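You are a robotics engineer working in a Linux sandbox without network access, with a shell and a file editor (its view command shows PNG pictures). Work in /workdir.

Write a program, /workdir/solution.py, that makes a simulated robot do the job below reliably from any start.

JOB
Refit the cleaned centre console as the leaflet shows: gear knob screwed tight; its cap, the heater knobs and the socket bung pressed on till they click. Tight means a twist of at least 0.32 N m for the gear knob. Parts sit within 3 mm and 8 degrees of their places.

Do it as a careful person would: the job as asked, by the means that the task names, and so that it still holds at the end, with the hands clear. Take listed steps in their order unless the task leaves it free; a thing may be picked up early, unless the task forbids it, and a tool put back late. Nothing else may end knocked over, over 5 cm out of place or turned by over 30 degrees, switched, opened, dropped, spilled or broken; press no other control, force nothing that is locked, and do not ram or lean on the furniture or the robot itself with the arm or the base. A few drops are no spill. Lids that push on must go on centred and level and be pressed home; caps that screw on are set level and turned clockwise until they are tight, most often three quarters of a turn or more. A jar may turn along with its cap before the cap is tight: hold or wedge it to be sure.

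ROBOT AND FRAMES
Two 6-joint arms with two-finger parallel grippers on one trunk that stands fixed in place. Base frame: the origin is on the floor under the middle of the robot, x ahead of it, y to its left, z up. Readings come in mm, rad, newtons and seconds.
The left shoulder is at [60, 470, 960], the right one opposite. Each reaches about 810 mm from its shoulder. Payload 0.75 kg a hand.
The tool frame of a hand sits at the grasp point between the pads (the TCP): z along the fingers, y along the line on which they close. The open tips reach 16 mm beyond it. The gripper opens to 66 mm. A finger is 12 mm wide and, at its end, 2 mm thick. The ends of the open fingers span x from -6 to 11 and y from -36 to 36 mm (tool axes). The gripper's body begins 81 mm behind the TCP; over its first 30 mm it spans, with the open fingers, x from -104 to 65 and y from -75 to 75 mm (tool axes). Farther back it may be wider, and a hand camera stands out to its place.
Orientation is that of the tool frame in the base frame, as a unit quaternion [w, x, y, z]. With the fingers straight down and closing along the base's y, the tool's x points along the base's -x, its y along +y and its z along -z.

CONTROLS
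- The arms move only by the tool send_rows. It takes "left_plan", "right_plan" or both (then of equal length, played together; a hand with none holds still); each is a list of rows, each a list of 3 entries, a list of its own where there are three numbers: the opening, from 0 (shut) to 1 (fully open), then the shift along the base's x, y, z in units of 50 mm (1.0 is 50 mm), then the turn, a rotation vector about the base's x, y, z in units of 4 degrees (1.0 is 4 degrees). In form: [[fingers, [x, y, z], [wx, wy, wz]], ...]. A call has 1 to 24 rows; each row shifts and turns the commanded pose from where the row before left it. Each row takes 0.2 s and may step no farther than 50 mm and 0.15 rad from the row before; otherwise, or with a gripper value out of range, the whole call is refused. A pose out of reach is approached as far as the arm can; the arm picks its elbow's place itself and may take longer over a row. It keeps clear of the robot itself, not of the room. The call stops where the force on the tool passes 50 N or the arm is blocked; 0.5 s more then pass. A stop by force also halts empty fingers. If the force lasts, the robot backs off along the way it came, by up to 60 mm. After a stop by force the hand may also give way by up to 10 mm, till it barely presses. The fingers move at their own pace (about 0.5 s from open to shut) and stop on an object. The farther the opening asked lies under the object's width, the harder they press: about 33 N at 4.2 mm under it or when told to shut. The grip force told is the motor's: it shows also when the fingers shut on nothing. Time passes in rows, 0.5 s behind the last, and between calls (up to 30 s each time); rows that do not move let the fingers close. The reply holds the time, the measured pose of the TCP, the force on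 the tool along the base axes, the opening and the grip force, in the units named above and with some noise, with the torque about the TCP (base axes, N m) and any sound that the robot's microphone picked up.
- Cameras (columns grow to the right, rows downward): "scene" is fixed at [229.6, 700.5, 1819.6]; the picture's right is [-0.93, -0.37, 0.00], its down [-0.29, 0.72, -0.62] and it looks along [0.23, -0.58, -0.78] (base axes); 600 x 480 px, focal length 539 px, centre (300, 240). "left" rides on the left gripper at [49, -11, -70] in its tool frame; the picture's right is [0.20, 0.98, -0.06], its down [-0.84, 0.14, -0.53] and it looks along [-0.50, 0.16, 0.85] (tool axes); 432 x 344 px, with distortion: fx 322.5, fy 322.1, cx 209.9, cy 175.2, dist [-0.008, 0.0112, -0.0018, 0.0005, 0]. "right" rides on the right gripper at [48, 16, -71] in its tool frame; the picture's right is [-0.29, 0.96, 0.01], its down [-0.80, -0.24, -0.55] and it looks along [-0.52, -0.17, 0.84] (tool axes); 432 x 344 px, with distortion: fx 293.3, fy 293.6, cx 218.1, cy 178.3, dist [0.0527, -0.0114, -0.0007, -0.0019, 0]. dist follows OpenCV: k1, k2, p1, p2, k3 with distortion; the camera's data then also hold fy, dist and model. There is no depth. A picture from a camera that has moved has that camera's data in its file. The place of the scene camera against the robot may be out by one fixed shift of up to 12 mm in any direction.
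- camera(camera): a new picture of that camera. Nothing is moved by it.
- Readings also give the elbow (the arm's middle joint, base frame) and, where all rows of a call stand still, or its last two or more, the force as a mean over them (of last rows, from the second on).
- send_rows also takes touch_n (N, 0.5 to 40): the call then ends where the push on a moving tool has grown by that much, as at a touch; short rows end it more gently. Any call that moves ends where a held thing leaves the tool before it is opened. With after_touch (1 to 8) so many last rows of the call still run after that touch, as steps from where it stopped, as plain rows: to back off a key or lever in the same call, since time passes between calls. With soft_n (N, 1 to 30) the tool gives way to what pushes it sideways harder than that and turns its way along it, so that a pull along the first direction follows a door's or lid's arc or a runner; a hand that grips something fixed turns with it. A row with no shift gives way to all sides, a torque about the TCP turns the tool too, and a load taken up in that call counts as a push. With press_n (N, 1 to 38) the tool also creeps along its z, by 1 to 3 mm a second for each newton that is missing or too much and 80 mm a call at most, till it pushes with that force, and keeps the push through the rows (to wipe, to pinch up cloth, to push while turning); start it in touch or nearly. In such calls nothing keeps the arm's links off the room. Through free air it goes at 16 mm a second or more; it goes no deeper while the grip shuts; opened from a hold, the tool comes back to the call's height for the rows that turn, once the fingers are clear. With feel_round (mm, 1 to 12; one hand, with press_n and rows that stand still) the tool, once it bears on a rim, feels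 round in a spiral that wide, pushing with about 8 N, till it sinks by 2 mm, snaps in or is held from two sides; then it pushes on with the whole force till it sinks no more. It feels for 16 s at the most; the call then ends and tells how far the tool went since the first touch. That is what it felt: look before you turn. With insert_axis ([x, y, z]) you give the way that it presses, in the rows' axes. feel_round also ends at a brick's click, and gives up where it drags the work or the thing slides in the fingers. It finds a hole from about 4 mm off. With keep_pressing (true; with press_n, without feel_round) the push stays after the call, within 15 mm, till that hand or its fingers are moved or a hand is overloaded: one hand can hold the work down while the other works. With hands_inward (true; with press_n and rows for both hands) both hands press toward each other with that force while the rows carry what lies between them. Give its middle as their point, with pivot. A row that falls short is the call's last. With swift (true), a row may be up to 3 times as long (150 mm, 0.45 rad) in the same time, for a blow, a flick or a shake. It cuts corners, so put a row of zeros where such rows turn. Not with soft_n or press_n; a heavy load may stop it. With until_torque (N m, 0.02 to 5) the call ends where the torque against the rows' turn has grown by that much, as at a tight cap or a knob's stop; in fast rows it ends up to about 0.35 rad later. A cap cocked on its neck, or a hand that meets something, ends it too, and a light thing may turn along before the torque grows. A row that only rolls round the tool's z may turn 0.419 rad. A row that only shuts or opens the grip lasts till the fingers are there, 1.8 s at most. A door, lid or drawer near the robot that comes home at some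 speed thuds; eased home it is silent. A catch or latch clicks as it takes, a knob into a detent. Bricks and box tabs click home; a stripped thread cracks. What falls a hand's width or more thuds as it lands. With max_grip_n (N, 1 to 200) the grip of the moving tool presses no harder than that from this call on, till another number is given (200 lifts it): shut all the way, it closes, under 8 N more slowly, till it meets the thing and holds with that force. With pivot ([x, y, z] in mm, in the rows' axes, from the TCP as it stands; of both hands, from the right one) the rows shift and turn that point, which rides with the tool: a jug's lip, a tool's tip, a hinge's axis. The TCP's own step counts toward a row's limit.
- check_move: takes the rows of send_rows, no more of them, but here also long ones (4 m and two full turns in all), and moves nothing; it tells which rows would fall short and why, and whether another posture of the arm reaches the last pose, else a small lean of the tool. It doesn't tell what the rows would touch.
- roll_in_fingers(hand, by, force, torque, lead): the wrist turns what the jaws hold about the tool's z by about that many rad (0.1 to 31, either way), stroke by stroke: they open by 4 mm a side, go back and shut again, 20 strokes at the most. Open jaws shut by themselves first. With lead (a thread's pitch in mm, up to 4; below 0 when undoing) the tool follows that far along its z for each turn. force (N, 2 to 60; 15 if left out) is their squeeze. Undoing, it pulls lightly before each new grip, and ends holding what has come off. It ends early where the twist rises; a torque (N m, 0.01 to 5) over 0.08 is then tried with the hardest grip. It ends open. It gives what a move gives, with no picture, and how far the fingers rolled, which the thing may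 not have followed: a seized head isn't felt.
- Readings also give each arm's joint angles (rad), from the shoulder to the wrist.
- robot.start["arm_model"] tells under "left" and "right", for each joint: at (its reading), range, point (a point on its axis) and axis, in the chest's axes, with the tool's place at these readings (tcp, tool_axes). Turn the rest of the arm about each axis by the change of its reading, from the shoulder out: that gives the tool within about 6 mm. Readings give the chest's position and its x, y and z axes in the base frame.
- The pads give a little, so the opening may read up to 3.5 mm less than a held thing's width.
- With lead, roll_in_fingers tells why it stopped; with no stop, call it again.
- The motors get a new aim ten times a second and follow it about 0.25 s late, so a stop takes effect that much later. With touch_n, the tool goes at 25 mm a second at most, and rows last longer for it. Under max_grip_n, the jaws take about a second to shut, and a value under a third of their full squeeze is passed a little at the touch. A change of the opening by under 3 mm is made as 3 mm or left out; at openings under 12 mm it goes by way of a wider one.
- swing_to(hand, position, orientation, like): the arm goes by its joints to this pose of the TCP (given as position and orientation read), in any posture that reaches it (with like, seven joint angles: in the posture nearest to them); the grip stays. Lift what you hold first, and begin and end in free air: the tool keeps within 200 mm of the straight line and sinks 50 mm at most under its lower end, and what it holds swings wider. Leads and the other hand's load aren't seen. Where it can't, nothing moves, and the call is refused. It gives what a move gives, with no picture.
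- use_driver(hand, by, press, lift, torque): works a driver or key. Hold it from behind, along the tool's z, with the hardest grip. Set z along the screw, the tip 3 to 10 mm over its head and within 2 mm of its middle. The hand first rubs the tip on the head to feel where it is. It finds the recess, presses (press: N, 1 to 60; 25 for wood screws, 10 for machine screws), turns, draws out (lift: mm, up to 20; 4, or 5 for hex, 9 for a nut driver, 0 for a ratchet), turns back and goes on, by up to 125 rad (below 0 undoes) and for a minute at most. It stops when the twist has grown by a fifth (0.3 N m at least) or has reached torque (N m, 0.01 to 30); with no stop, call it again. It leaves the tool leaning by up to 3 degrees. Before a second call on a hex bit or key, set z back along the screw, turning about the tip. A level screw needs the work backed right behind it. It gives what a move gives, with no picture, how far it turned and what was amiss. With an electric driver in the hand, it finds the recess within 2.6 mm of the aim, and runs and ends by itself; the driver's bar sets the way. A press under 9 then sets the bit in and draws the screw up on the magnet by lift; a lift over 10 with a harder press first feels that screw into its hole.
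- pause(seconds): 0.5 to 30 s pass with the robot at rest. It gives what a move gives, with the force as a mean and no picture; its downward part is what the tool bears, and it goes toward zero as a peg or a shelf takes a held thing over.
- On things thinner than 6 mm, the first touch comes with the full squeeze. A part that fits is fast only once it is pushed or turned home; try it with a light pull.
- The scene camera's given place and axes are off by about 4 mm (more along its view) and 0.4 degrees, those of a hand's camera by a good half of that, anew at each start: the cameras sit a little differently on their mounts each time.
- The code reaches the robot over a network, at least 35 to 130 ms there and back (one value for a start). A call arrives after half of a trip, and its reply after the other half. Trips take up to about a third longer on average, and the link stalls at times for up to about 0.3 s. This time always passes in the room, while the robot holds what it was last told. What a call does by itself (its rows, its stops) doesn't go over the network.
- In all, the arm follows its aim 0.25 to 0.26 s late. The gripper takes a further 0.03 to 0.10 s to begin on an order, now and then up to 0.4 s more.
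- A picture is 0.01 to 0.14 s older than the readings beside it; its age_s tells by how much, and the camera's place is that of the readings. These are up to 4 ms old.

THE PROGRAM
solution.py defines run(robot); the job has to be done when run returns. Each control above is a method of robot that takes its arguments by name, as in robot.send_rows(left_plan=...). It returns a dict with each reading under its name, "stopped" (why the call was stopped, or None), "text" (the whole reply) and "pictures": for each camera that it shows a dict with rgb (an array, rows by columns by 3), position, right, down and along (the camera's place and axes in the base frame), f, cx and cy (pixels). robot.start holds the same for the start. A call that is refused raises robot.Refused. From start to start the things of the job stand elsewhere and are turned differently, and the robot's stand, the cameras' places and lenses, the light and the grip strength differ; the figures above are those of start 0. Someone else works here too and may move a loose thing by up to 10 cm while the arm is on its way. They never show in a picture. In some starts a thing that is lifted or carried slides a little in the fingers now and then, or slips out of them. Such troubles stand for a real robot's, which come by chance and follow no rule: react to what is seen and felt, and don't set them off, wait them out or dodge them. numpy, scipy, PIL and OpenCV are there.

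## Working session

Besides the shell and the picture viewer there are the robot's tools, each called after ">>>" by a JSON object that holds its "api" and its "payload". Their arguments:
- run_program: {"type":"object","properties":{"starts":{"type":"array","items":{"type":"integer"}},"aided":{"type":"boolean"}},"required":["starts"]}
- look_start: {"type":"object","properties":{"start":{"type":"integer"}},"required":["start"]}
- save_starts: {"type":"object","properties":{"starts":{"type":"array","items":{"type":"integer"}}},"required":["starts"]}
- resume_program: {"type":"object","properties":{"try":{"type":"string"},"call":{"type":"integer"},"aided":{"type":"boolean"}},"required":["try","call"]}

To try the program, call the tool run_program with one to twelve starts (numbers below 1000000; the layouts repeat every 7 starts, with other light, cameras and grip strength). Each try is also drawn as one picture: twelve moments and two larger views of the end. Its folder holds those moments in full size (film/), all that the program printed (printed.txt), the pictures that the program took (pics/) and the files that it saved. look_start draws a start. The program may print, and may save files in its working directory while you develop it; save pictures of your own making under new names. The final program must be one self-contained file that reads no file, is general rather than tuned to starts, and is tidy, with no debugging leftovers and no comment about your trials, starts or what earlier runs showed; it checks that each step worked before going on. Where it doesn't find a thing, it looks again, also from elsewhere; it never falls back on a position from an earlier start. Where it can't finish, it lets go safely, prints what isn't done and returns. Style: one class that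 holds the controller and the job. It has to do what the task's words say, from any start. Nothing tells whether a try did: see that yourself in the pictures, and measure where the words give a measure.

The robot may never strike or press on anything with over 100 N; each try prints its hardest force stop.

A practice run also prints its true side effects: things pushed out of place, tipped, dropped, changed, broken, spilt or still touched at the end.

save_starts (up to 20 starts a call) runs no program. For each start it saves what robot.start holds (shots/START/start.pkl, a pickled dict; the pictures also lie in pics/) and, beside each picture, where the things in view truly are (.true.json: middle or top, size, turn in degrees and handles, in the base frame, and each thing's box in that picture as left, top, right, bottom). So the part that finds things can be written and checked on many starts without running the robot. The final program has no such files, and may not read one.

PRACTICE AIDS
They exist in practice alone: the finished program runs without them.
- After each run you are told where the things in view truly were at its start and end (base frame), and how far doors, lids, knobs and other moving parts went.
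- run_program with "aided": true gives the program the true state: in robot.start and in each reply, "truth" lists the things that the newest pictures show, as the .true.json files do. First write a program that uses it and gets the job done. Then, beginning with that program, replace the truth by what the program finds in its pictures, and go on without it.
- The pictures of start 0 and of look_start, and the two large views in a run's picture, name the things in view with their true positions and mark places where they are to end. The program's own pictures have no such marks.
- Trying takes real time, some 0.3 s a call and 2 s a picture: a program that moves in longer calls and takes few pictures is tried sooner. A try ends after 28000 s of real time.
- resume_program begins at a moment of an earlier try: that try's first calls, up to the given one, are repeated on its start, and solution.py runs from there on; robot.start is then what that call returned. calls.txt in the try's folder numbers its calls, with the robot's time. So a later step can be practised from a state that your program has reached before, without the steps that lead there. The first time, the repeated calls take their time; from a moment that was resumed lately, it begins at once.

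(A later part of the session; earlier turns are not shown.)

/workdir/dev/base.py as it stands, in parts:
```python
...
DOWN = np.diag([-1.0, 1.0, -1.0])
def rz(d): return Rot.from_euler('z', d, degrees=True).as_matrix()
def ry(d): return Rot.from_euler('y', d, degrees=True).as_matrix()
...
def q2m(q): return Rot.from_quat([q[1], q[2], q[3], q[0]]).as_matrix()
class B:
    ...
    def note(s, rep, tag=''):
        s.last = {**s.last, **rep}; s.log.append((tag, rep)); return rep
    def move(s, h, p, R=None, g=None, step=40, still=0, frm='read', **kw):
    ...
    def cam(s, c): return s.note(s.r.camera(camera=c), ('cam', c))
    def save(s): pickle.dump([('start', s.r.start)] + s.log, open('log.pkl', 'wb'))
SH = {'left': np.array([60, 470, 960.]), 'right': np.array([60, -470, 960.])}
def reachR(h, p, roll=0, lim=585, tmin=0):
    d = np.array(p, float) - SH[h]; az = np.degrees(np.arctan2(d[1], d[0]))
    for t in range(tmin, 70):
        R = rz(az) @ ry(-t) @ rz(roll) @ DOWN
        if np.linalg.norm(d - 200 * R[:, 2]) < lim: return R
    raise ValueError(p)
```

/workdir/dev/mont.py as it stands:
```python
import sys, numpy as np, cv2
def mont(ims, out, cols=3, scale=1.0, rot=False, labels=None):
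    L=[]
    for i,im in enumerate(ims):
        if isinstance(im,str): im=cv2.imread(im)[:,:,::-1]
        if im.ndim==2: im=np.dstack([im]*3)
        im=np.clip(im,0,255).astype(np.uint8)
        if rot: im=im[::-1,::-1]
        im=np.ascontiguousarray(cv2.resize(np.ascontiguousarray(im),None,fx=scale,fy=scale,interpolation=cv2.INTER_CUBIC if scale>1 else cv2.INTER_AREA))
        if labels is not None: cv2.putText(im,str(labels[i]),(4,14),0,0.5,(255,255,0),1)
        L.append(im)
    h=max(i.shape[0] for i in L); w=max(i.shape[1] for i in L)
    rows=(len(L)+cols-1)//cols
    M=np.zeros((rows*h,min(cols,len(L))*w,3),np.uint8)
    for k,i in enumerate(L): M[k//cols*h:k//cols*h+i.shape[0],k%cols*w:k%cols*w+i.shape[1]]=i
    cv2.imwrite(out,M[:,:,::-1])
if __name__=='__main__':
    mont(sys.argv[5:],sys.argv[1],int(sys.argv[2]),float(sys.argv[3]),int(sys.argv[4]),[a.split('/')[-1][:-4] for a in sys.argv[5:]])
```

View /workdir/tmp/m.png

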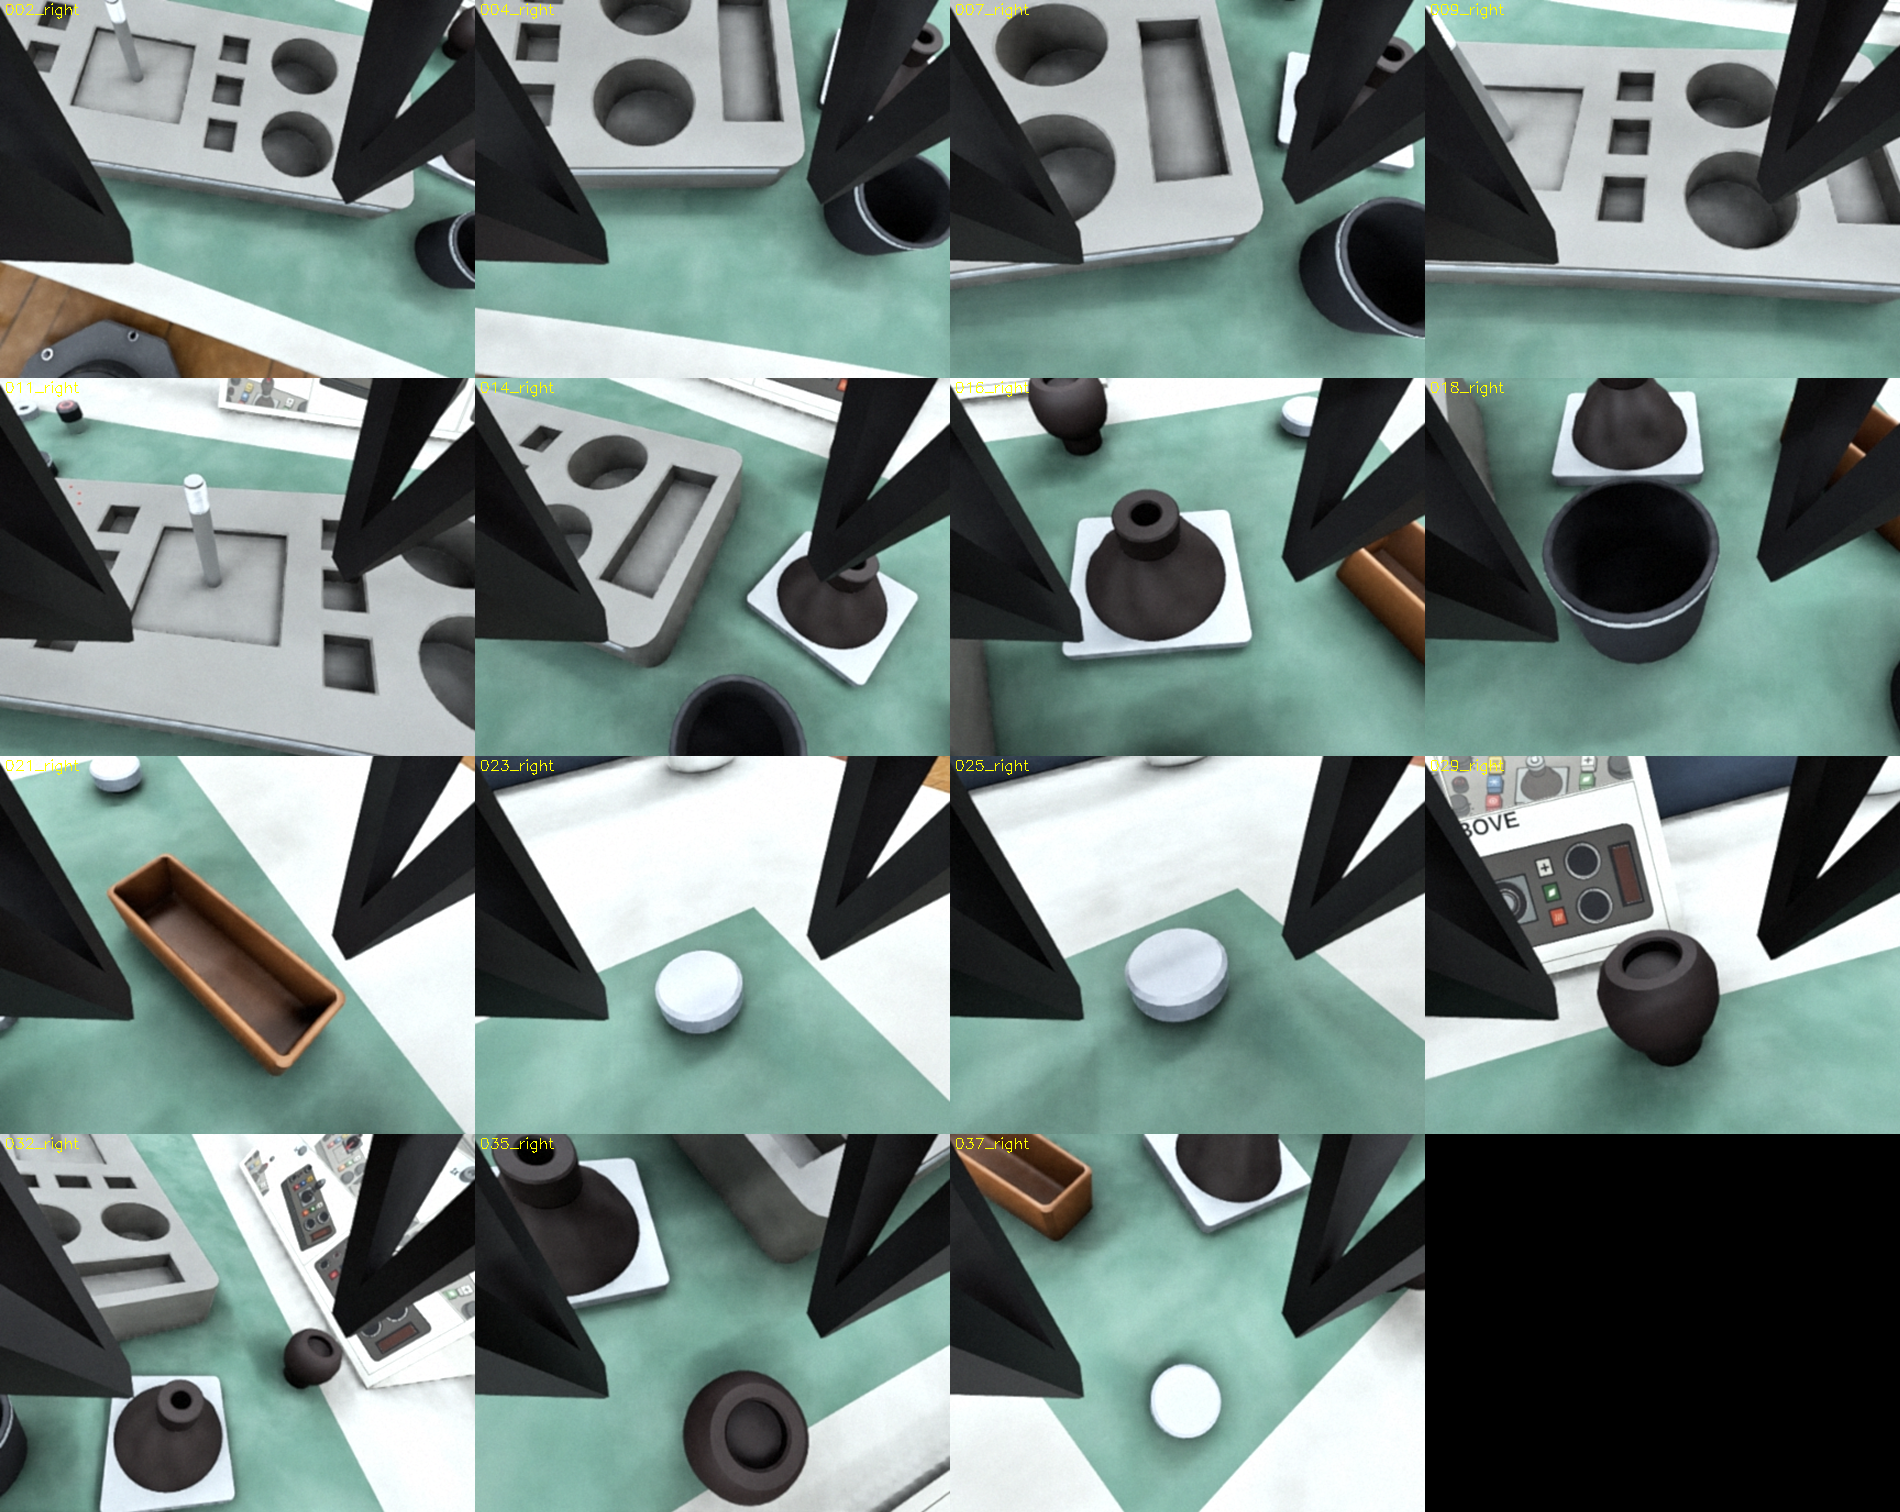

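View /workdir/tmp/m2.png

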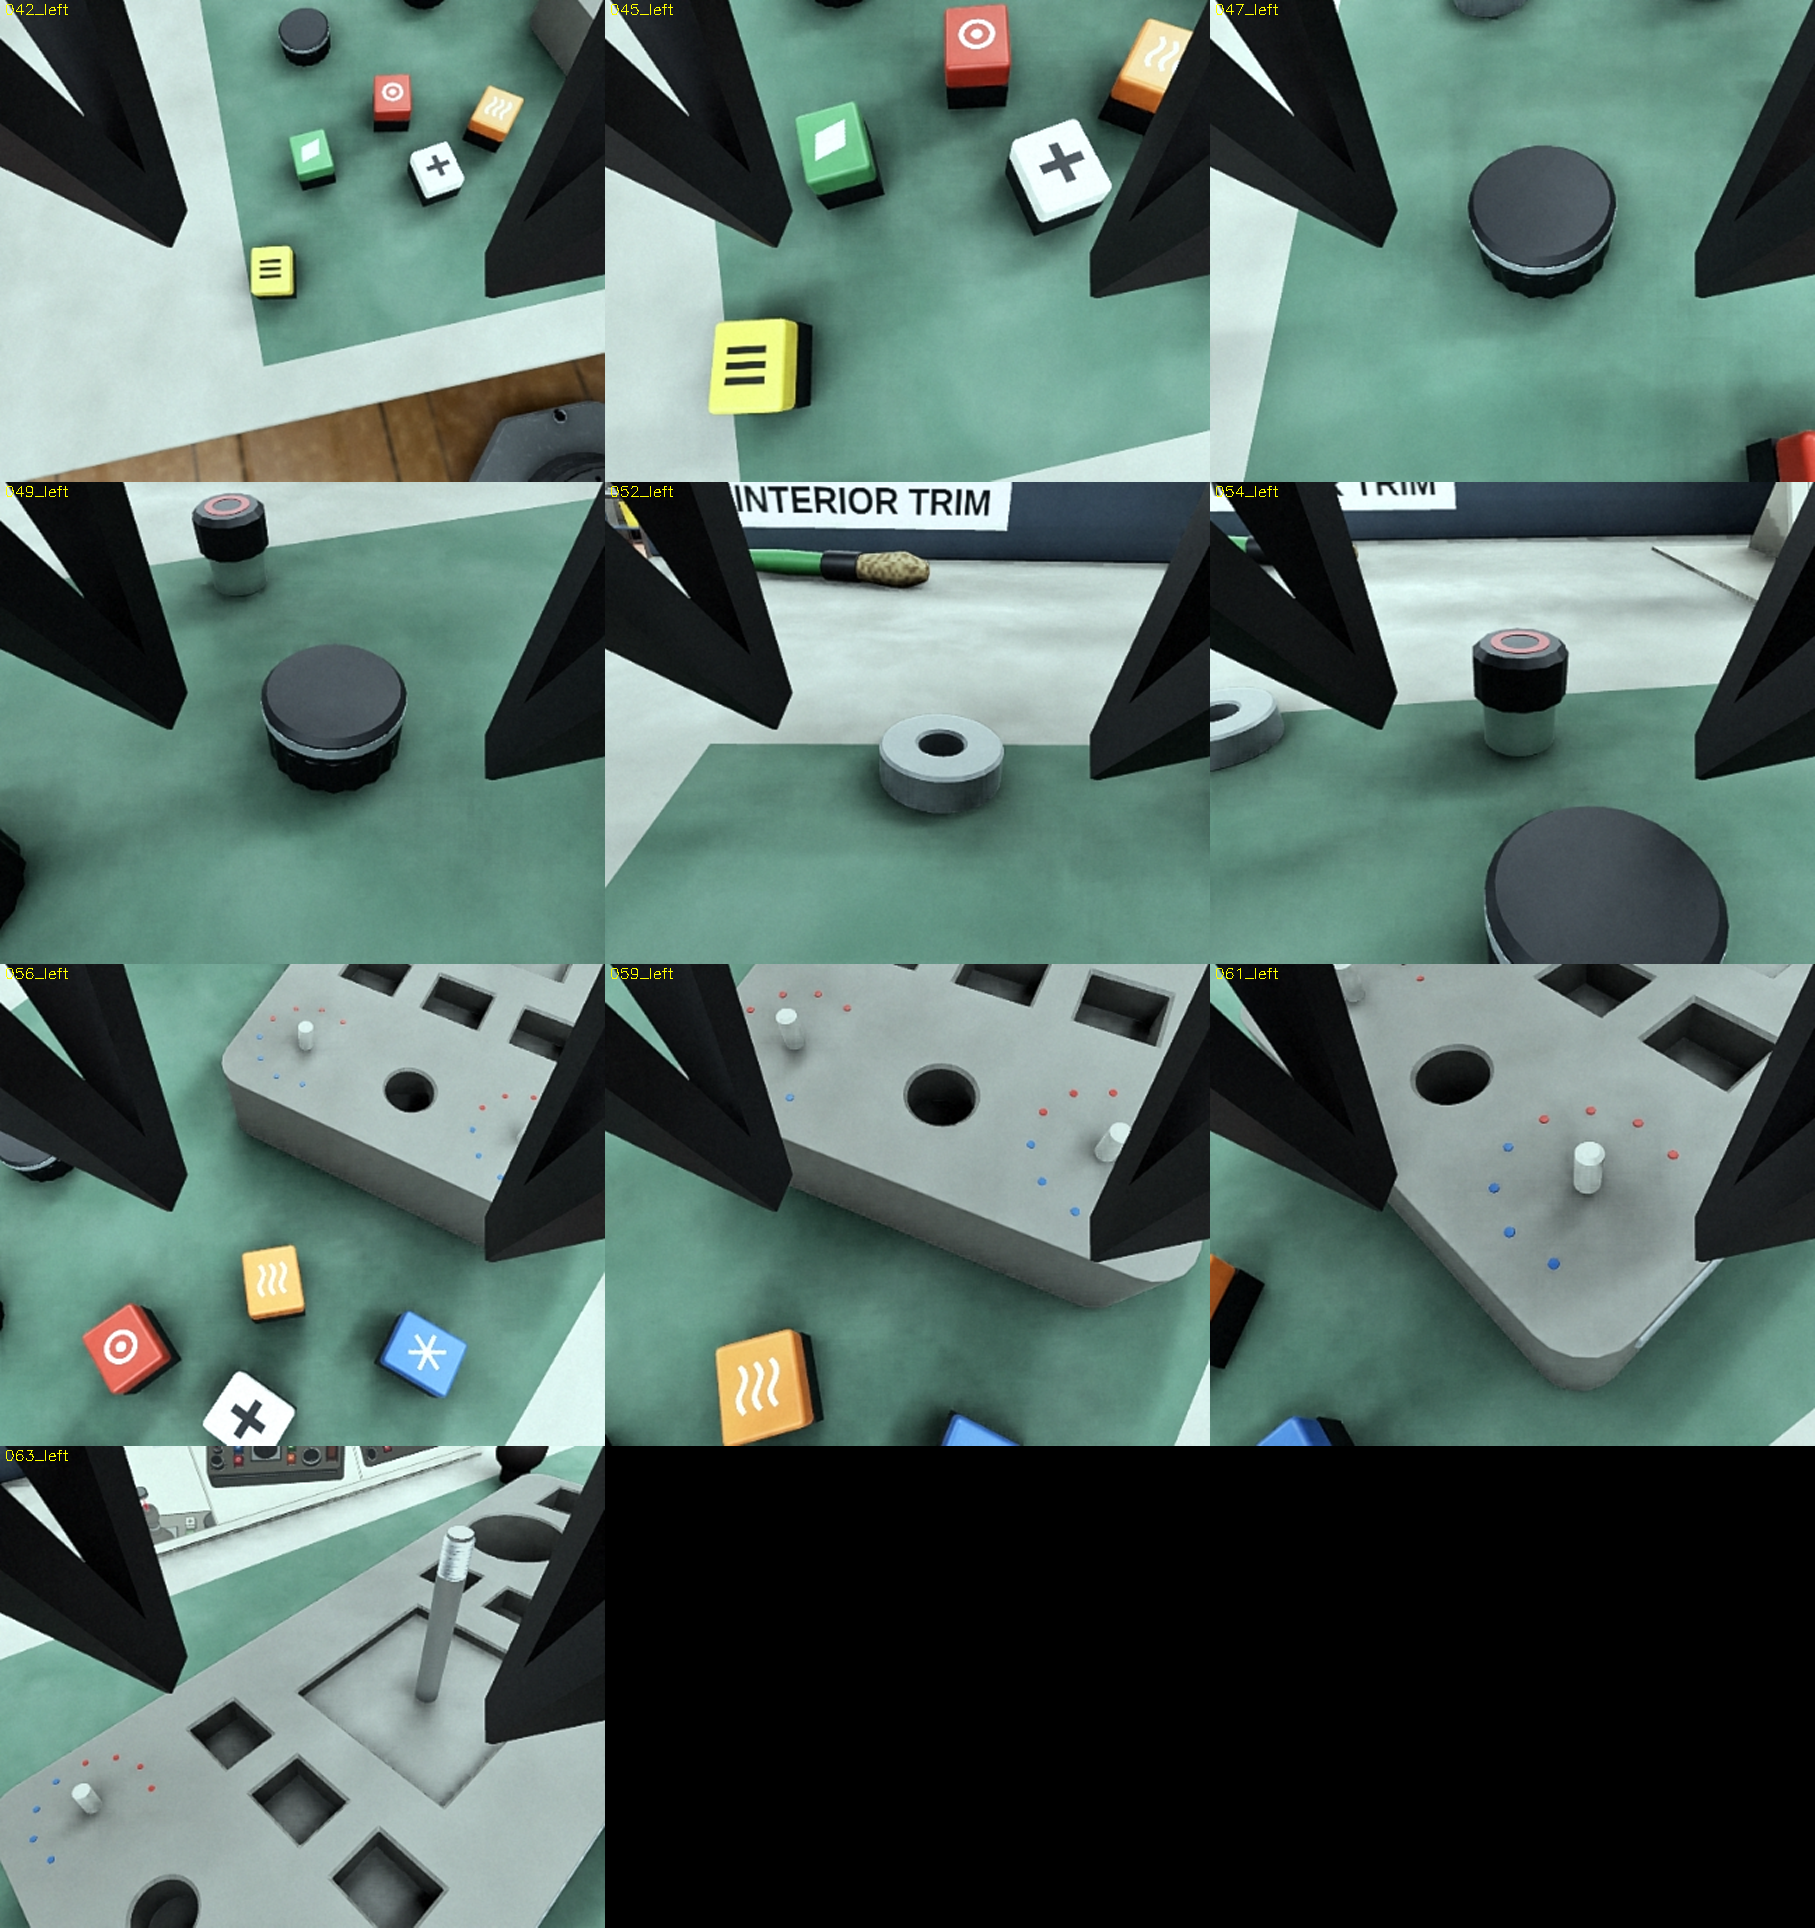

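```bash
cd /workdir; cat > dev/geo.py <<'EOF'
import numpy as np, cv2, pickle, json, sys
sys.path.insert(0,'/workdir/dev')
from scipy.spatial.transform import Rotation as Rot
from base import rz, ry, rx, q2m, DOWN, SH
from mont import mont
np.set_printoptions(precision=2, suppress=True, linewidth=200)
def camRT(p):
    R=np.array([p['right'],p['down'],p['along']]).T
    u,_,v=np.linalg.svd(R); return u@v, np.array(p['position'],float)
def proj(p, X, RT=None):
    R,t=RT or camRT(p)
    c=(X-t)@R; x=c[...,0]/c[...,2]; y=c[...,1]/c[...,2]
    if 'dist' in p:
        k1,k2,p1,p2,k3=p['dist']; r2=np.minimum(x*x+y*y,2); g=1+r2*(k1+r2*(k2+r2*k3))
        x,y=x*g+2*p1*x*y+p2*(r2+2*x*x), y*g+p1*(r2+2*y*y)+2*p2*x*y
    return np.stack([p['f']*x+p['cx']-.5,p.get('fy',p['f'])*y+p['cy']-.5],-1)
UP=np.hypot(300,60); OFF=np.arctan2(60,300)
def Rz(a): return rz(np.degrees(a))
def Ry(a): return ry(np.degrees(a))
def fk(h,q):
    s=-1 if h=='left' else 1
    A=Rz(s*q[0])@Ry(q[1]); e=SH[h]+A@[60,0,300]
    Bm=A@Ry(q[2]); w=e+Bm@[0,0,300]
    R=Bm@Rz(s*q[3])@Ry(q[4])@Rz(s*q[5])
    return w+R@[0,0,199.8],R
def ik(h,p,R):
    s=-1 if h=='left' else 1
    w=p-R[:,2]*199.8-SH[h]; a=np.arctan2(w[1],w[0]); r=np.hypot(w[0],w[1]); d=np.linalg.norm(w)
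    bend=np.arccos(np.clip((d*d-UP*UP-9e4)/(600*UP),-1,1))
    q1=np.arctan2(r,w[2])-np.arctan2(300*np.sin(bend),UP+300*np.cos(bend))-OFF; q2=bend+OFF
    M=(Rz(a)@Ry(q1+q2)).T@R
    return np.array([s*a,q1,q2,s*np.arctan2(M[1,2],M[0,2]),np.arccos(M[2,2]),s*np.arctan2(M[2,1],-M[2,0])])
def jq(r,h): return np.delete(np.array(r[h+'_joint angles']),2)
EOF
cat > tmp/a.py <<'EOF'
import sys; sys.path.insert(0,'dev')
from geo import *
L=pickle.load(open('runs/004_start0/log.pkl','rb'))
E=[]
for i,(t,r) in enumerate(L):
    if t[0]=='move':
        h=t[1]; q=jq(r,h); p,R=fk(h,q)
        E.append(np.r_[p-r[h+'_position'],np.degrees(Rot.from_matrix(R@q2m(r[h+'_orientation']).T).as_rotvec())])
E=np.array(E); print(E[:19].mean(0),E[:19].std(0),E[19:].mean(0),E[19:].std(0))
import matplotlib; matplotlib.use('Agg'); import matplotlib.pyplot as plt
EOF
python3 tmp/a.py
cat > tmp/b.py <<'EOF'
import sys; sys.path.insert(0,'dev')
from geo import *
X,Y=np.meshgrid(np.arange(-220,220,.25),np.arange(100,-100,-.25))
out=[]
for s in (3,5,0):
    d=pickle.load(open(f'shots/{s}/start.pkl','rb')); c=json.load(open(f'shots/{s}/pics/000_scene.true.json'))['things'][0]
    k=c['size'][0]/400
    P=np.stack([X,Y,X*0+52],-1)*k@rz(c['yaw']).T+[c['centre'][0],c['centre'][1],c['foot_top_z'][0]]
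    uv=proj(d['pictures']['scene'],P).astype('f4')
    im=cv2.remap(d['pictures']['scene']['rgb'],uv[...,0],uv[...,1],cv2.INTER_CUBIC)
    for x in range(-200,201,20):
        for y in range(-80,81,20): cv2.circle(im,((x+220)*4,(100-y)*4),4 if x%100==0 else 2,(255,0,0),-1)
    out.append(im)
mont(out,'tmp/m.png',1,.6)
EOF
python3 tmp/b.py
```

```text
[ 0.34  0.18 -0.21 -0.01 -0.02  0.04] [0.22 0.35 0.36 0.07 0.08 0.06] [ 0.21 -0.28 -0.09  0.    0.03 -0.07] [0.26 0.29 0.3  0.05 0.06 0.07]Traceback (most recent call last):
  File "/workdir/tmp/a.py", line 10, in <module>
    import matplotlib; matplotlib.use('Agg'); import matplotlib.pyplot as plt
    ^^^^^^^^^^^^^^^^^
ModuleNotFoundError: No module named 'matplotlib'
```

View /workdir/tmp/m.png

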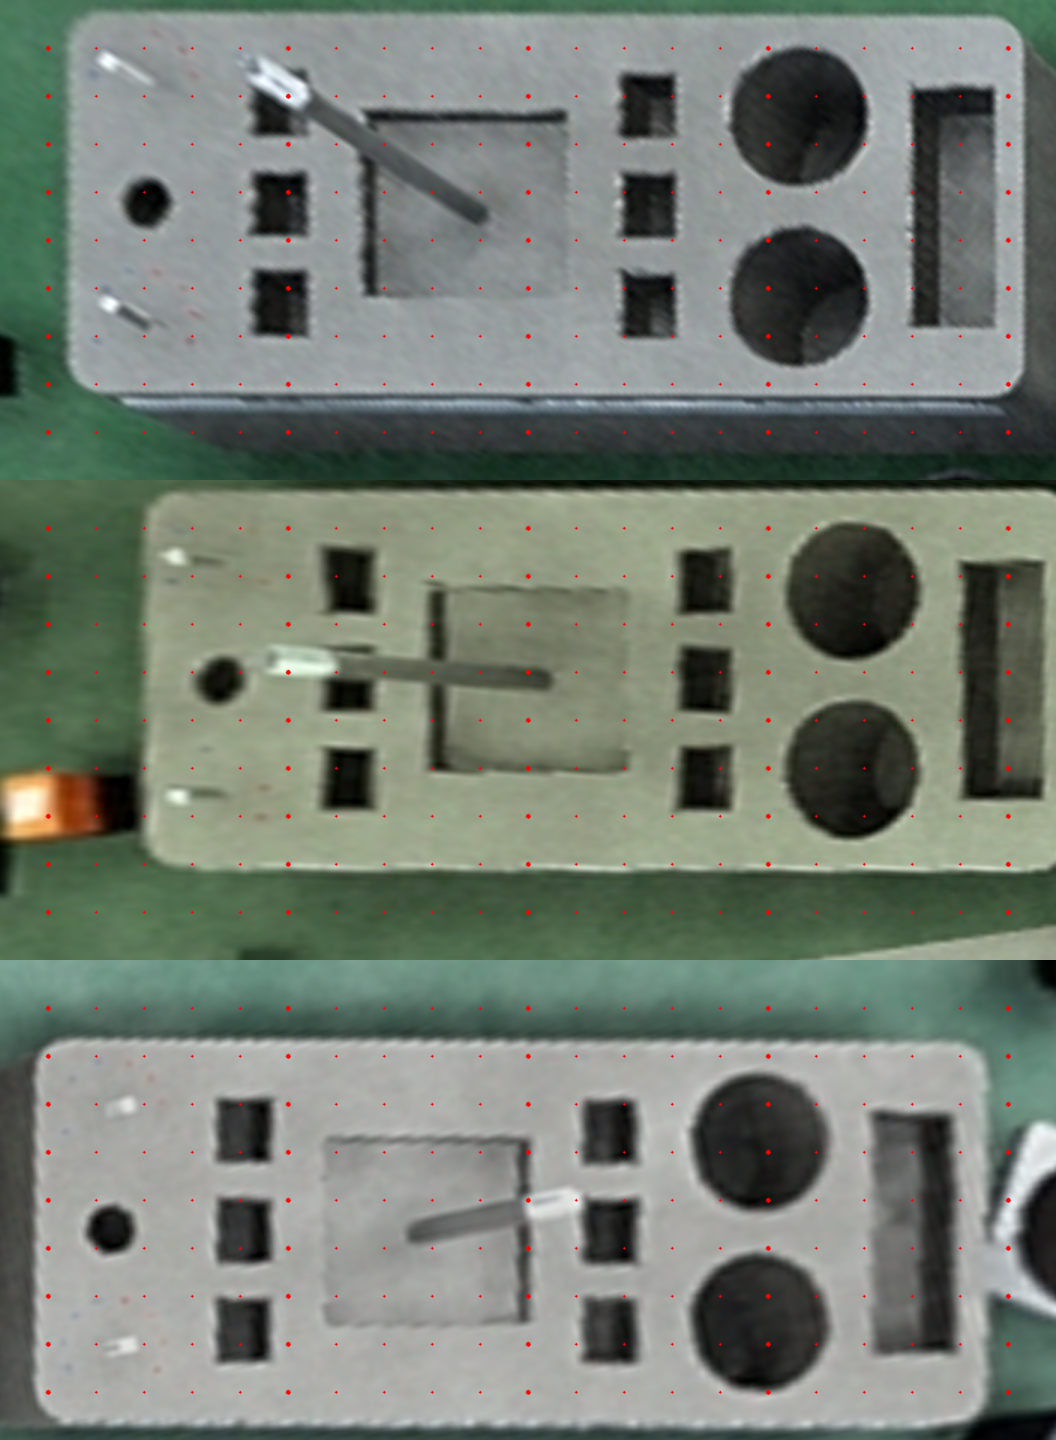

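```bash
cd /workdir; cat >> dev/base.py <<'EOF'
UP=np.hypot(300,60); OFF=np.arctan2(60,300)
def Rz(a): return rz(np.degrees(a))
def Ry(a): return ry(np.degrees(a))
def fk(h,q):
    s=-1 if h=='left' else 1
    A=Rz(s*q[0])@Ry(q[1]); e=SH[h]+A@[60,0,300]
    Bm=A@Ry(q[2]); w=e+Bm@[0,0,300]
    R=Bm@Rz(s*q[3])@Ry(q[4])@Rz(s*q[5])
    return w+R@[0,0,199.8],R
def ik(h,p,R):
    s=-1 if h=='left' else 1
    w=p-R[:,2]*199.8-SH[h]; a=np.arctan2(w[1],w[0]); r=np.hypot(w[0],w[1]); d=np.linalg.norm(w)
    bend=np.arccos(np.clip((d*d-UP*UP-9e4)/(600*UP),-1,1))
    q1=np.arctan2(r,w[2])-np.arctan2(300*np.sin(bend),UP+300*np.cos(bend))-OFF; q2=bend+OFF
    M=(Rz(a)@Ry(q1+q2)).T@R
    return np.array([s*a,q1,q2,s*np.arctan2(M[1,2],M[0,2]),np.arccos(M[2,2]),s*np.arctan2(M[2,1],-M[2,0])])
EOF
cat dev/base.py > solution.py; cat >> solution.py <<'EOF'
def run(robot):
    b = B(robot)
    import io, contextlib
    c = robot.start['truth'][0]; k = c['size'][0] / 400
    O = np.array([c['centre'][0], c['centre'][1], c['foot_top_z'][0] + 52 * k]); C = rz(c['yaw'])
    rng = np.random.default_rng(int(O[0]))
    park = {'left': [300, 600, 1050], 'right': [300, -600, 1050]}
    with contextlib.redirect_stdout(io.StringIO()):
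      for h in park: b.move(h, park[h], DOWN)
      b.cam('scene')
      for h in park:
        n = 0
        while n < 16:
            loc = np.array([rng.uniform(-180, 170) if h == 'right' else rng.uniform(-200, -30), rng.uniform(-90, 20), 0])
            p = O + C @ loc * k + [0, 0, rng.uniform(105, 170) if abs(loc[0] + 35) < 100 else rng.uniform(60, 120)]
            roll = rng.choice([rng.uniform(-50, 50), rng.uniform(-165, 165)])
            try: R = reachR(h, p, roll, tmin=int(rng.uniform(-10, 25)))
            except ValueError: continue
            if R[2, 2] > -0.75 or (p[2] < O[2] + 110 and h == 'right' and loc[0] < 0): continue
            R = Rot.from_rotvec(rng.normal(0, 0.05, 3)).as_matrix() @ R
            if np.linalg.norm(p - 200 * R[:, 2] - SH[h]) > 595: continue
            q0 = ik(h, *b.cmd[h]); ph = np.array([p[0], p[1], O[2] + 140]); q1 = ik(h, ph, R)
            if q1[2] < 0.45 or abs(q1[5]) > 3: continue
            m = int(np.abs(q1 - q0).max() / 0.12 + np.linalg.norm(ph - b.cmd[h][0]) / 40) + 2
            rows = []; pp, RR = b.cmd[h]
            for i in range(1, m + 1):
                p2, R2 = fk(h, q0 + (q1 - q0) * i / m)
                rows.append([b.g[h], list((p2 - pp) / 50), list(np.degrees(Rot.from_matrix(R2 @ RR.T).as_rotvec()) / 4)]); pp, RR = p2, R2
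            while rows:
                b.note(robot.send_rows(**{h + '_plan': rows[:24]}), ('way', h)); rows = rows[24:]
            b.cmd[h] = pp, RR
            b.move(h, p, R, g=float(rng.choice([1, 1, 0.5, 0.33, 0])), still=2); b.cam(h); n += 1
            b.move(h, ph, R)
        p = np.array([480, 130 if h == 'left' else -130, O[2] + 150]); b.move(h, p, reachR(h, p, 0, lim=570))
        q = ik(h, *b.cmd[h])
        amp = np.array([.002, .003, .005, .004, .004, .004])
        for s in [1] * 10 + [-1] * 16 + [1] * 16:
            q = q + s * amp * [1, 1, -1, 1, 1, 1]; b.move(h, *fk(h, q))
        b.move(h, park[h], DOWN)
    b.save()
EOF
```

```text
(no output)
```

>>> {"api": "run_program", "payload": {"starts": [0,1,2,3,4,5], "aided": true}}

```text
start 0: the program ran to its end; ended at 279 s after 224 calls; force stops 0; side effects: none; picture: runs/005_start0/film.png
truly, at the start (base frame, mm): centre console middle [547.0, -69.0, 805.0], turned -80.0 degrees; red switch middle [545.0, 271.0, 755.0], turned -105.0 degrees; blue switch middle [446.0, 196.0, 755.0], turned -82.0 degrees; yellow switch middle [451.0, 373.0, 755.0], turned -102.0 degrees; orange switch middle [515.0, 212.0, 755.0], turned -132.0 degrees; green switch middle [519.0, 332.0, 755.0], turned -91.0 degrees; white switch middle [487.0, 259.0, 755.0], turned -85.0 degrees; cup liner middle [488.0, -359.0, 767.0], turned -78.0 degrees; cup liner middle [411.0, -478.0, 767.0], turned -82.0 degrees; coin holder middle [539.0, -497.0, 757.0], turned -74.0 degrees; gear gaiter middle [605.0, -371.0, 771.0], turned -100.0 degrees; gaiter collar middle [746.0, 319.0, 747.0], turned -89.0 degrees; gear knob middle [731.0, -341.0, 766.0], turned -93.0 degrees; knob cap middle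 [705.0, -502.0, 749.0], turned -100.0 degrees; heater knob middle [642.0, 216.0, 752.0], turned -97.0 degrees; heater knob middle [620.0, 314.0, 752.0], turned -83.0 degrees
truly, at the end (base frame, mm): centre console middle [547.0, -69.0, 805.0], turned -80.0 degrees; red switch middle [545.0, 271.0, 755.0], turned -105.0 degrees; blue switch middle [446.0, 196.0, 755.0], turned -82.0 degrees; yellow switch middle [451.0, 373.0, 755.0], turned -102.0 degrees; orange switch middle [515.0, 212.0, 755.0], turned -132.0 degrees; green switch middle [519.0, 332.0, 755.0], turned -91.0 degrees; white switch middle [487.0, 259.0, 755.0], turned -85.0 degrees; cup liner middle [488.0, -359.0, 767.0], turned -78.0 degrees; cup liner middle [411.0, -478.0, 767.0], turned -82.0 degrees; coin holder middle [539.0, -497.0, 757.0], turned -74.0 degrees; gear gaiter middle [605.0, -371.0, 771.0], turned -100.0 degrees; gaiter collar middle [746.0, 319.0, 747.0], turned -89.0 degrees; gear knob middle [731.0, -341.0, 766.0], turned -93.0 degrees; knob cap middle [705.0, -502.0, 749.0], turned -100.0 degrees; heater knob middle [642.0, 216.0, 752.0], turned -97.0 degrees; heater knob middle [620.0, 314.0, 752.0], turned -83.0 degrees

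start 1: the program ran to its end; ended at 280 s after 225 calls; force stops 0; side effects: none; picture: runs/005_start1/film.png
truly, at the start (base frame, mm): centre console middle [504.0, -127.0, 789.0], turned -76.0 degrees; red switch middle [351.0, 226.0, 743.0], turned -100.0 degrees; blue switch middle [277.0, 12.0, 743.0], turned -88.0 degrees; yellow switch middle [360.0, 342.0, 743.0], turned -91.0 degrees; orange switch middle [253.0, 59.0, 743.0], turned -126.0 degrees; green switch middle [316.0, 84.0, 743.0], turned -124.0 degrees; white switch middle [307.0, 281.0, 743.0], turned -97.0 degrees; cup liner middle [373.0, -375.0, 754.0], turned -84.0 degrees; cup liner middle [423.0, -473.0, 754.0], turned -51.0 degrees; coin holder middle [608.0, -531.0, 744.0], turned -64.0 degrees; gear gaiter middle [548.0, -406.0, 757.0], turned -70.0 degrees; gaiter collar middle [599.0, 325.0, 735.0], turned -51.0 degrees; gear knob middle [723.0, -258.0, 753.0], turned -103.0 degrees; knob cap middle [722.0, -393.0, 738.0], turned -93.0 degrees; heater knob middle [429.0, 133.0, 740.0], turned -87.0 degrees; heater knob middle [446.0, 207.0, 740.0], turned -114.0 degrees
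truly, at the end (base frame, mm): centre console middle [504.0, -127.0, 789.0], turned -76.0 degrees; red switch middle [351.0, 226.0, 743.0], turned -100.0 degrees; blue switch middle [277.0, 12.0, 743.0], turned -88.0 degrees; yellow switch middle [360.0, 342.0, 743.0], turned -91.0 degrees; orange switch middle [253.0, 59.0, 743.0], turned -126.0 degrees; green switch middle [316.0, 84.0, 743.0], turned -124.0 degrees; white switch middle [307.0, 281.0, 743.0], turned -97.0 degrees; cup liner middle [373.0, -375.0, 754.0], turned -84.0 degrees; cup liner middle [423.0, -473.0, 754.0], turned -51.0 degrees; coin holder middle [608.0, -531.0, 744.0], turned -64.0 degrees; gear gaiter middle [548.0, -406.0, 757.0], turned -70.0 degrees; gaiter collar middle [599.0, 325.0, 735.0], turned -51.0 degrees; gear knob middle [723.0, -258.0, 753.0], turned -103.0 degrees; knob cap middle [722.0, -393.0, 738.0], turned -93.0 degrees; heater knob middle [429.0, 133.0, 740.0], turned -87.0 degrees; heater knob middle [446.0, 207.0, 740.0], turned -114.0 degrees

start 2: the program ran to its end; ended at 277 s after 225 calls; force stops 0; side effects: none; picture: runs/005_start2/film.png
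truly, at the start (base frame, mm): centre console middle [584.0, -61.0, 803.0], turned -88.0 degrees; red switch middle [415.0, 225.0, 755.0], turned -100.0 degrees; blue switch middle [364.0, 31.0, 755.0], turned -50.0 degrees; white switch middle [478.0, 332.0, 755.0], turned -52.0 degrees; orange switch middle [317.0, 90.0, 755.0], turned -109.0 degrees; yellow switch middle [420.0, 319.0, 755.0], turned -87.0 degrees; green switch middle [309.0, 242.0, 755.0], turned -79.0 degrees; cup liner middle [477.0, -387.0, 766.0], turned -85.0 degrees; cup liner middle [543.0, -533.0, 766.0], turned -80.0 degrees; coin holder middle [662.0, -495.0, 756.0], turned -74.0 degrees; gear gaiter middle [602.0, -405.0, 769.0], turned -73.0 degrees; gaiter collar middle [681.0, 296.0, 746.0], turned -103.0 degrees; gear knob middle [743.0, -304.0, 765.0], turned -68.0 degrees; knob cap middle [673.0, -346.0, 749.0], turned -90.0 degrees; heater knob middle [557.0, 239.0, 751.0], turned -44.0 degrees; heater knob middle [475.0, 240.0, 751.0], turned -80.0 degrees
truly, at the end (base frame, mm): centre console middle [584.0, -61.0, 803.0], turned -88.0 degrees; red switch middle [415.0, 225.0, 755.0], turned -100.0 degrees; blue switch middle [364.0, 31.0, 755.0], turned -50.0 degrees; white switch middle [478.0, 332.0, 755.0], turned -52.0 degrees; orange switch middle [317.0, 90.0, 755.0], turned -109.0 degrees; yellow switch middle [420.0, 319.0, 755.0], turned -87.0 degrees; green switch middle [309.0, 242.0, 755.0], turned -79.0 degrees; cup liner middle [477.0, -387.0, 766.0], turned -85.0 degrees; cup liner middle [543.0, -533.0, 766.0], turned -80.0 degrees; coin holder middle [662.0, -495.0, 756.0], turned -74.0 degrees; gear gaiter middle [602.0, -405.0, 769.0], turned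 -73.0 degrees; gaiter collar middle [681.0, 296.0, 746.0], turned -103.0 degrees; gear knob middle [743.0, -304.0, 765.0], turned -68.0 degrees; knob cap middle [673.0, -346.0, 749.0], turned -90.0 degrees; heater knob middle [557.0, 239.0, 751.0], turned -44.0 degrees; heater knob middle [475.0, 240.0, 751.0], turned -80.0 degrees

start 3: the program ran to its end; ended at 272 s after 224 calls; force stops 0; side effects: none; picture: runs/005_start3/film.png
truly, at the start (base frame, mm): centre console middle [522.0, -181.0, 791.0], turned -97.0 degrees; red switch middle [495.0, 214.0, 748.0], turned -105.0 degrees; blue switch middle [420.0, 96.0, 748.0], turned -105.0 degrees; green switch middle [418.0, 150.0, 748.0], turned -90.0 degrees; orange switch middle [513.0, 101.0, 748.0], turned -92.0 degrees; yellow switch middle [481.0, 318.0, 748.0], turned -94.0 degrees; white switch middle [617.0, 313.0, 748.0], turned -129.0 degrees; cup liner middle [369.0, -329.0, 758.0], turned -71.0 degrees; cup liner middle [361.0, -418.0, 758.0], turned -81.0 degrees; coin holder middle [512.0, -556.0, 749.0], turned -101.0 degrees; gear gaiter middle [470.0, -457.0, 761.0], turned -87.0 degrees; gaiter collar middle [740.0, 256.0, 740.0], turned -99.0 degrees; gear knob middle [625.0, -442.0, 757.0], turned -112.0 degrees; knob cap middle [726.0, -423.0, 742.0], turned -79.0 degrees; heater knob middle [550.0, 194.0, 745.0], turned -93.0 degrees; heater knob middle [550.0, 248.0, 745.0], turned -77.0 degrees
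truly, at the end (base frame, mm): centre console middle [522.0, -181.0, 791.0], turned -97.0 degrees; red switch middle [495.0, 214.0, 748.0], turned -105.0 degrees; blue switch middle [420.0, 96.0, 748.0], turned -105.0 degrees; green switch middle [418.0, 150.0, 748.0], turned -90.0 degrees; orange switch middle [513.0, 101.0, 748.0], turned -92.0 degrees; yellow switch middle [481.0, 318.0, 748.0], turned -94.0 degrees; cup liner middle [369.0, -329.0, 758.0], turned -71.0 degrees; cup liner middle [361.0, -418.0, 758.0], turned -81.0 degrees; coin holder middle [512.0, -556.0, 749.0], turned -101.0 degrees; gear gaiter middle [470.0, -457.0, 761.0], turned -87.0 degrees; heater knob middle [550.0, 194.0, 745.0], turned -93.0 degrees; heater knob middle [550.0, 248.0, 745.0], turned -77.0 degrees

start 4: the program ran to its end; ended at 291 s after 226 calls; force stops 0; side effects: none; picture: runs/005_start4/film.png
truly, at the start (base frame, mm): centre console middle [521.0, -13.0, 800.0], turned -101.0 degrees; red switch middle [483.0, 301.0, 755.0], turned -80.0 degrees; blue switch middle [365.0, 231.0, 755.0], turned -118.0 degrees; green switch middle [384.0, 312.0, 755.0], turned -123.0 degrees; orange switch middle [415.0, 217.0, 755.0], turned -96.0 degrees; white switch middle [503.0, 344.0, 755.0], turned -81.0 degrees; yellow switch middle [414.0, 414.0, 755.0], turned -79.0 degrees; cup liner middle [493.0, -314.0, 766.0], turned -74.0 degrees; cup liner middle [506.0, -438.0, 766.0], turned -46.0 degrees; coin holder middle [619.0, -435.0, 756.0], turned -90.0 degrees; gear gaiter middle [587.0, -311.0, 769.0], turned -81.0 degrees; gaiter collar middle [647.0, 392.0, 747.0], turned -94.0 degrees; gear knob middle [686.0, -283.0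, 765.0], turned -115.0 degrees; knob cap middle [675.0, -363.0, 750.0], turned -101.0 degrees; heater knob middle [678.0, 161.0, 752.0], turned -48.0 degrees; heater knob middle [586.0, 262.0, 752.0], turned -66.0 degrees
truly, at the end (base frame, mm): centre console middle [521.0, -13.0, 800.0], turned -101.0 degrees; red switch middle [483.0, 301.0, 755.0], turned -80.0 degrees; blue switch middle [365.0, 231.0, 755.0], turned -118.0 degrees; green switch middle [384.0, 312.0, 755.0], turned -123.0 degrees; orange switch middle [415.0, 217.0, 755.0], turned -96.0 degrees; white switch middle [503.0, 344.0, 755.0], turned -81.0 degrees; yellow switch middle [414.0, 414.0, 755.0], turned -79.0 degrees; cup liner middle [493.0, -314.0, 766.0], turned -74.0 degrees; cup liner middle [506.0, -438.0, 766.0], turned -46.0 degrees; coin holder middle [619.0, -435.0, 756.0], turned -90.0 degrees; gear gaiter middle [587.0, -311.0, 769.0], turned -81.0 degrees; gaiter collar middle [647.0, 392.0, 747.0], turned -94.0 degrees; gear knob middle [686.0, -283.0, 765.0], turned -115.0 degrees; knob cap middle [675.0, -363.0, 750.0], turned -101.0 degrees; heater knob middle [678.0, 161.0, 752.0], turned -48.0 degrees; heater knob middle [586.0, 262.0, 752.0], turned -66.0 degrees

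start 5: the program ran to its end; ended at 284 s after 226 calls; force stops 0; side effects: none; picture: runs/005_start5/film.png
truly, at the start (base frame, mm): centre console middle [497.0, -20.0, 805.0], turned -91.0 degrees; red switch middle [423.0, 317.0, 761.0], turned -93.0 degrees; blue switch middle [360.0, 195.0, 761.0], turned -85.0 degrees; green switch middle [377.0, 373.0, 761.0], turned -73.0 degrees; orange switch middle [449.0, 256.0, 761.0], turned -83.0 degrees; white switch middle [461.0, 412.0, 761.0], turned -102.0 degrees; yellow switch middle [384.0, 453.0, 761.0], turned -110.0 degrees; cup liner middle [435.0, -297.0, 771.0], turned -97.0 degrees; cup liner middle [437.0, -403.0, 771.0], turned -79.0 degrees; coin holder middle [589.0, -416.0, 762.0], turned -103.0 degrees; gear gaiter middle [558.0, -323.0, 774.0], turned -76.0 degrees; gaiter collar middle [619.0, 451.0, 753.0], turned -57.0 degrees; gear knob middle [665.0, -291.0, 770.0], turned -88.0 degrees; knob cap middle [733.0, -366.0, 755.0], turned -99.0 degrees; heater knob middle [541.0, 326.0, 758.0], turned -88.0 degrees; heater knob middle [541.0, 407.0, 758.0], turned -66.0 degrees
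truly, at the end (base frame, mm): centre console middle [497.0, -20.0, 805.0], turned -91.0 degrees; red switch middle [423.0, 317.0, 761.0], turned -93.0 degrees; blue switch middle [360.0, 195.0, 761.0], turned -85.0 degrees; green switch middle [377.0, 373.0, 761.0], turned -73.0 degrees; orange switch middle [449.0, 256.0, 761.0], turned -83.0 degrees; white switch middle [461.0, 412.0, 761.0], turned -102.0 degrees; yellow switch middle [384.0, 453.0, 761.0], turned -110.0 degrees; cup liner middle [435.0, -297.0, 771.0], turned -97.0 degrees; cup liner middle [437.0, -403.0, 771.0], turned -79.0 degrees; coin holder middle [589.0, -416.0, 762.0], turned -103.0 degrees; gear gaiter middle [558.0, -323.0, 774.0], turned -76.0 degrees; gaiter collar middle [619.0, 451.0, 753.0], turned -57.0 degrees; gear knob middle [665.0, -291.0, 770.0], turned -88.0 degrees; knob cap middle [733.0, -366.0, 755.0], turned -99.0 degrees; heater knob middle [541.0, 326.0, 758.0], turned -88.0 degrees; heater knob middle [541.0, 407.0, 758.0], turned -66.0 degrees
```

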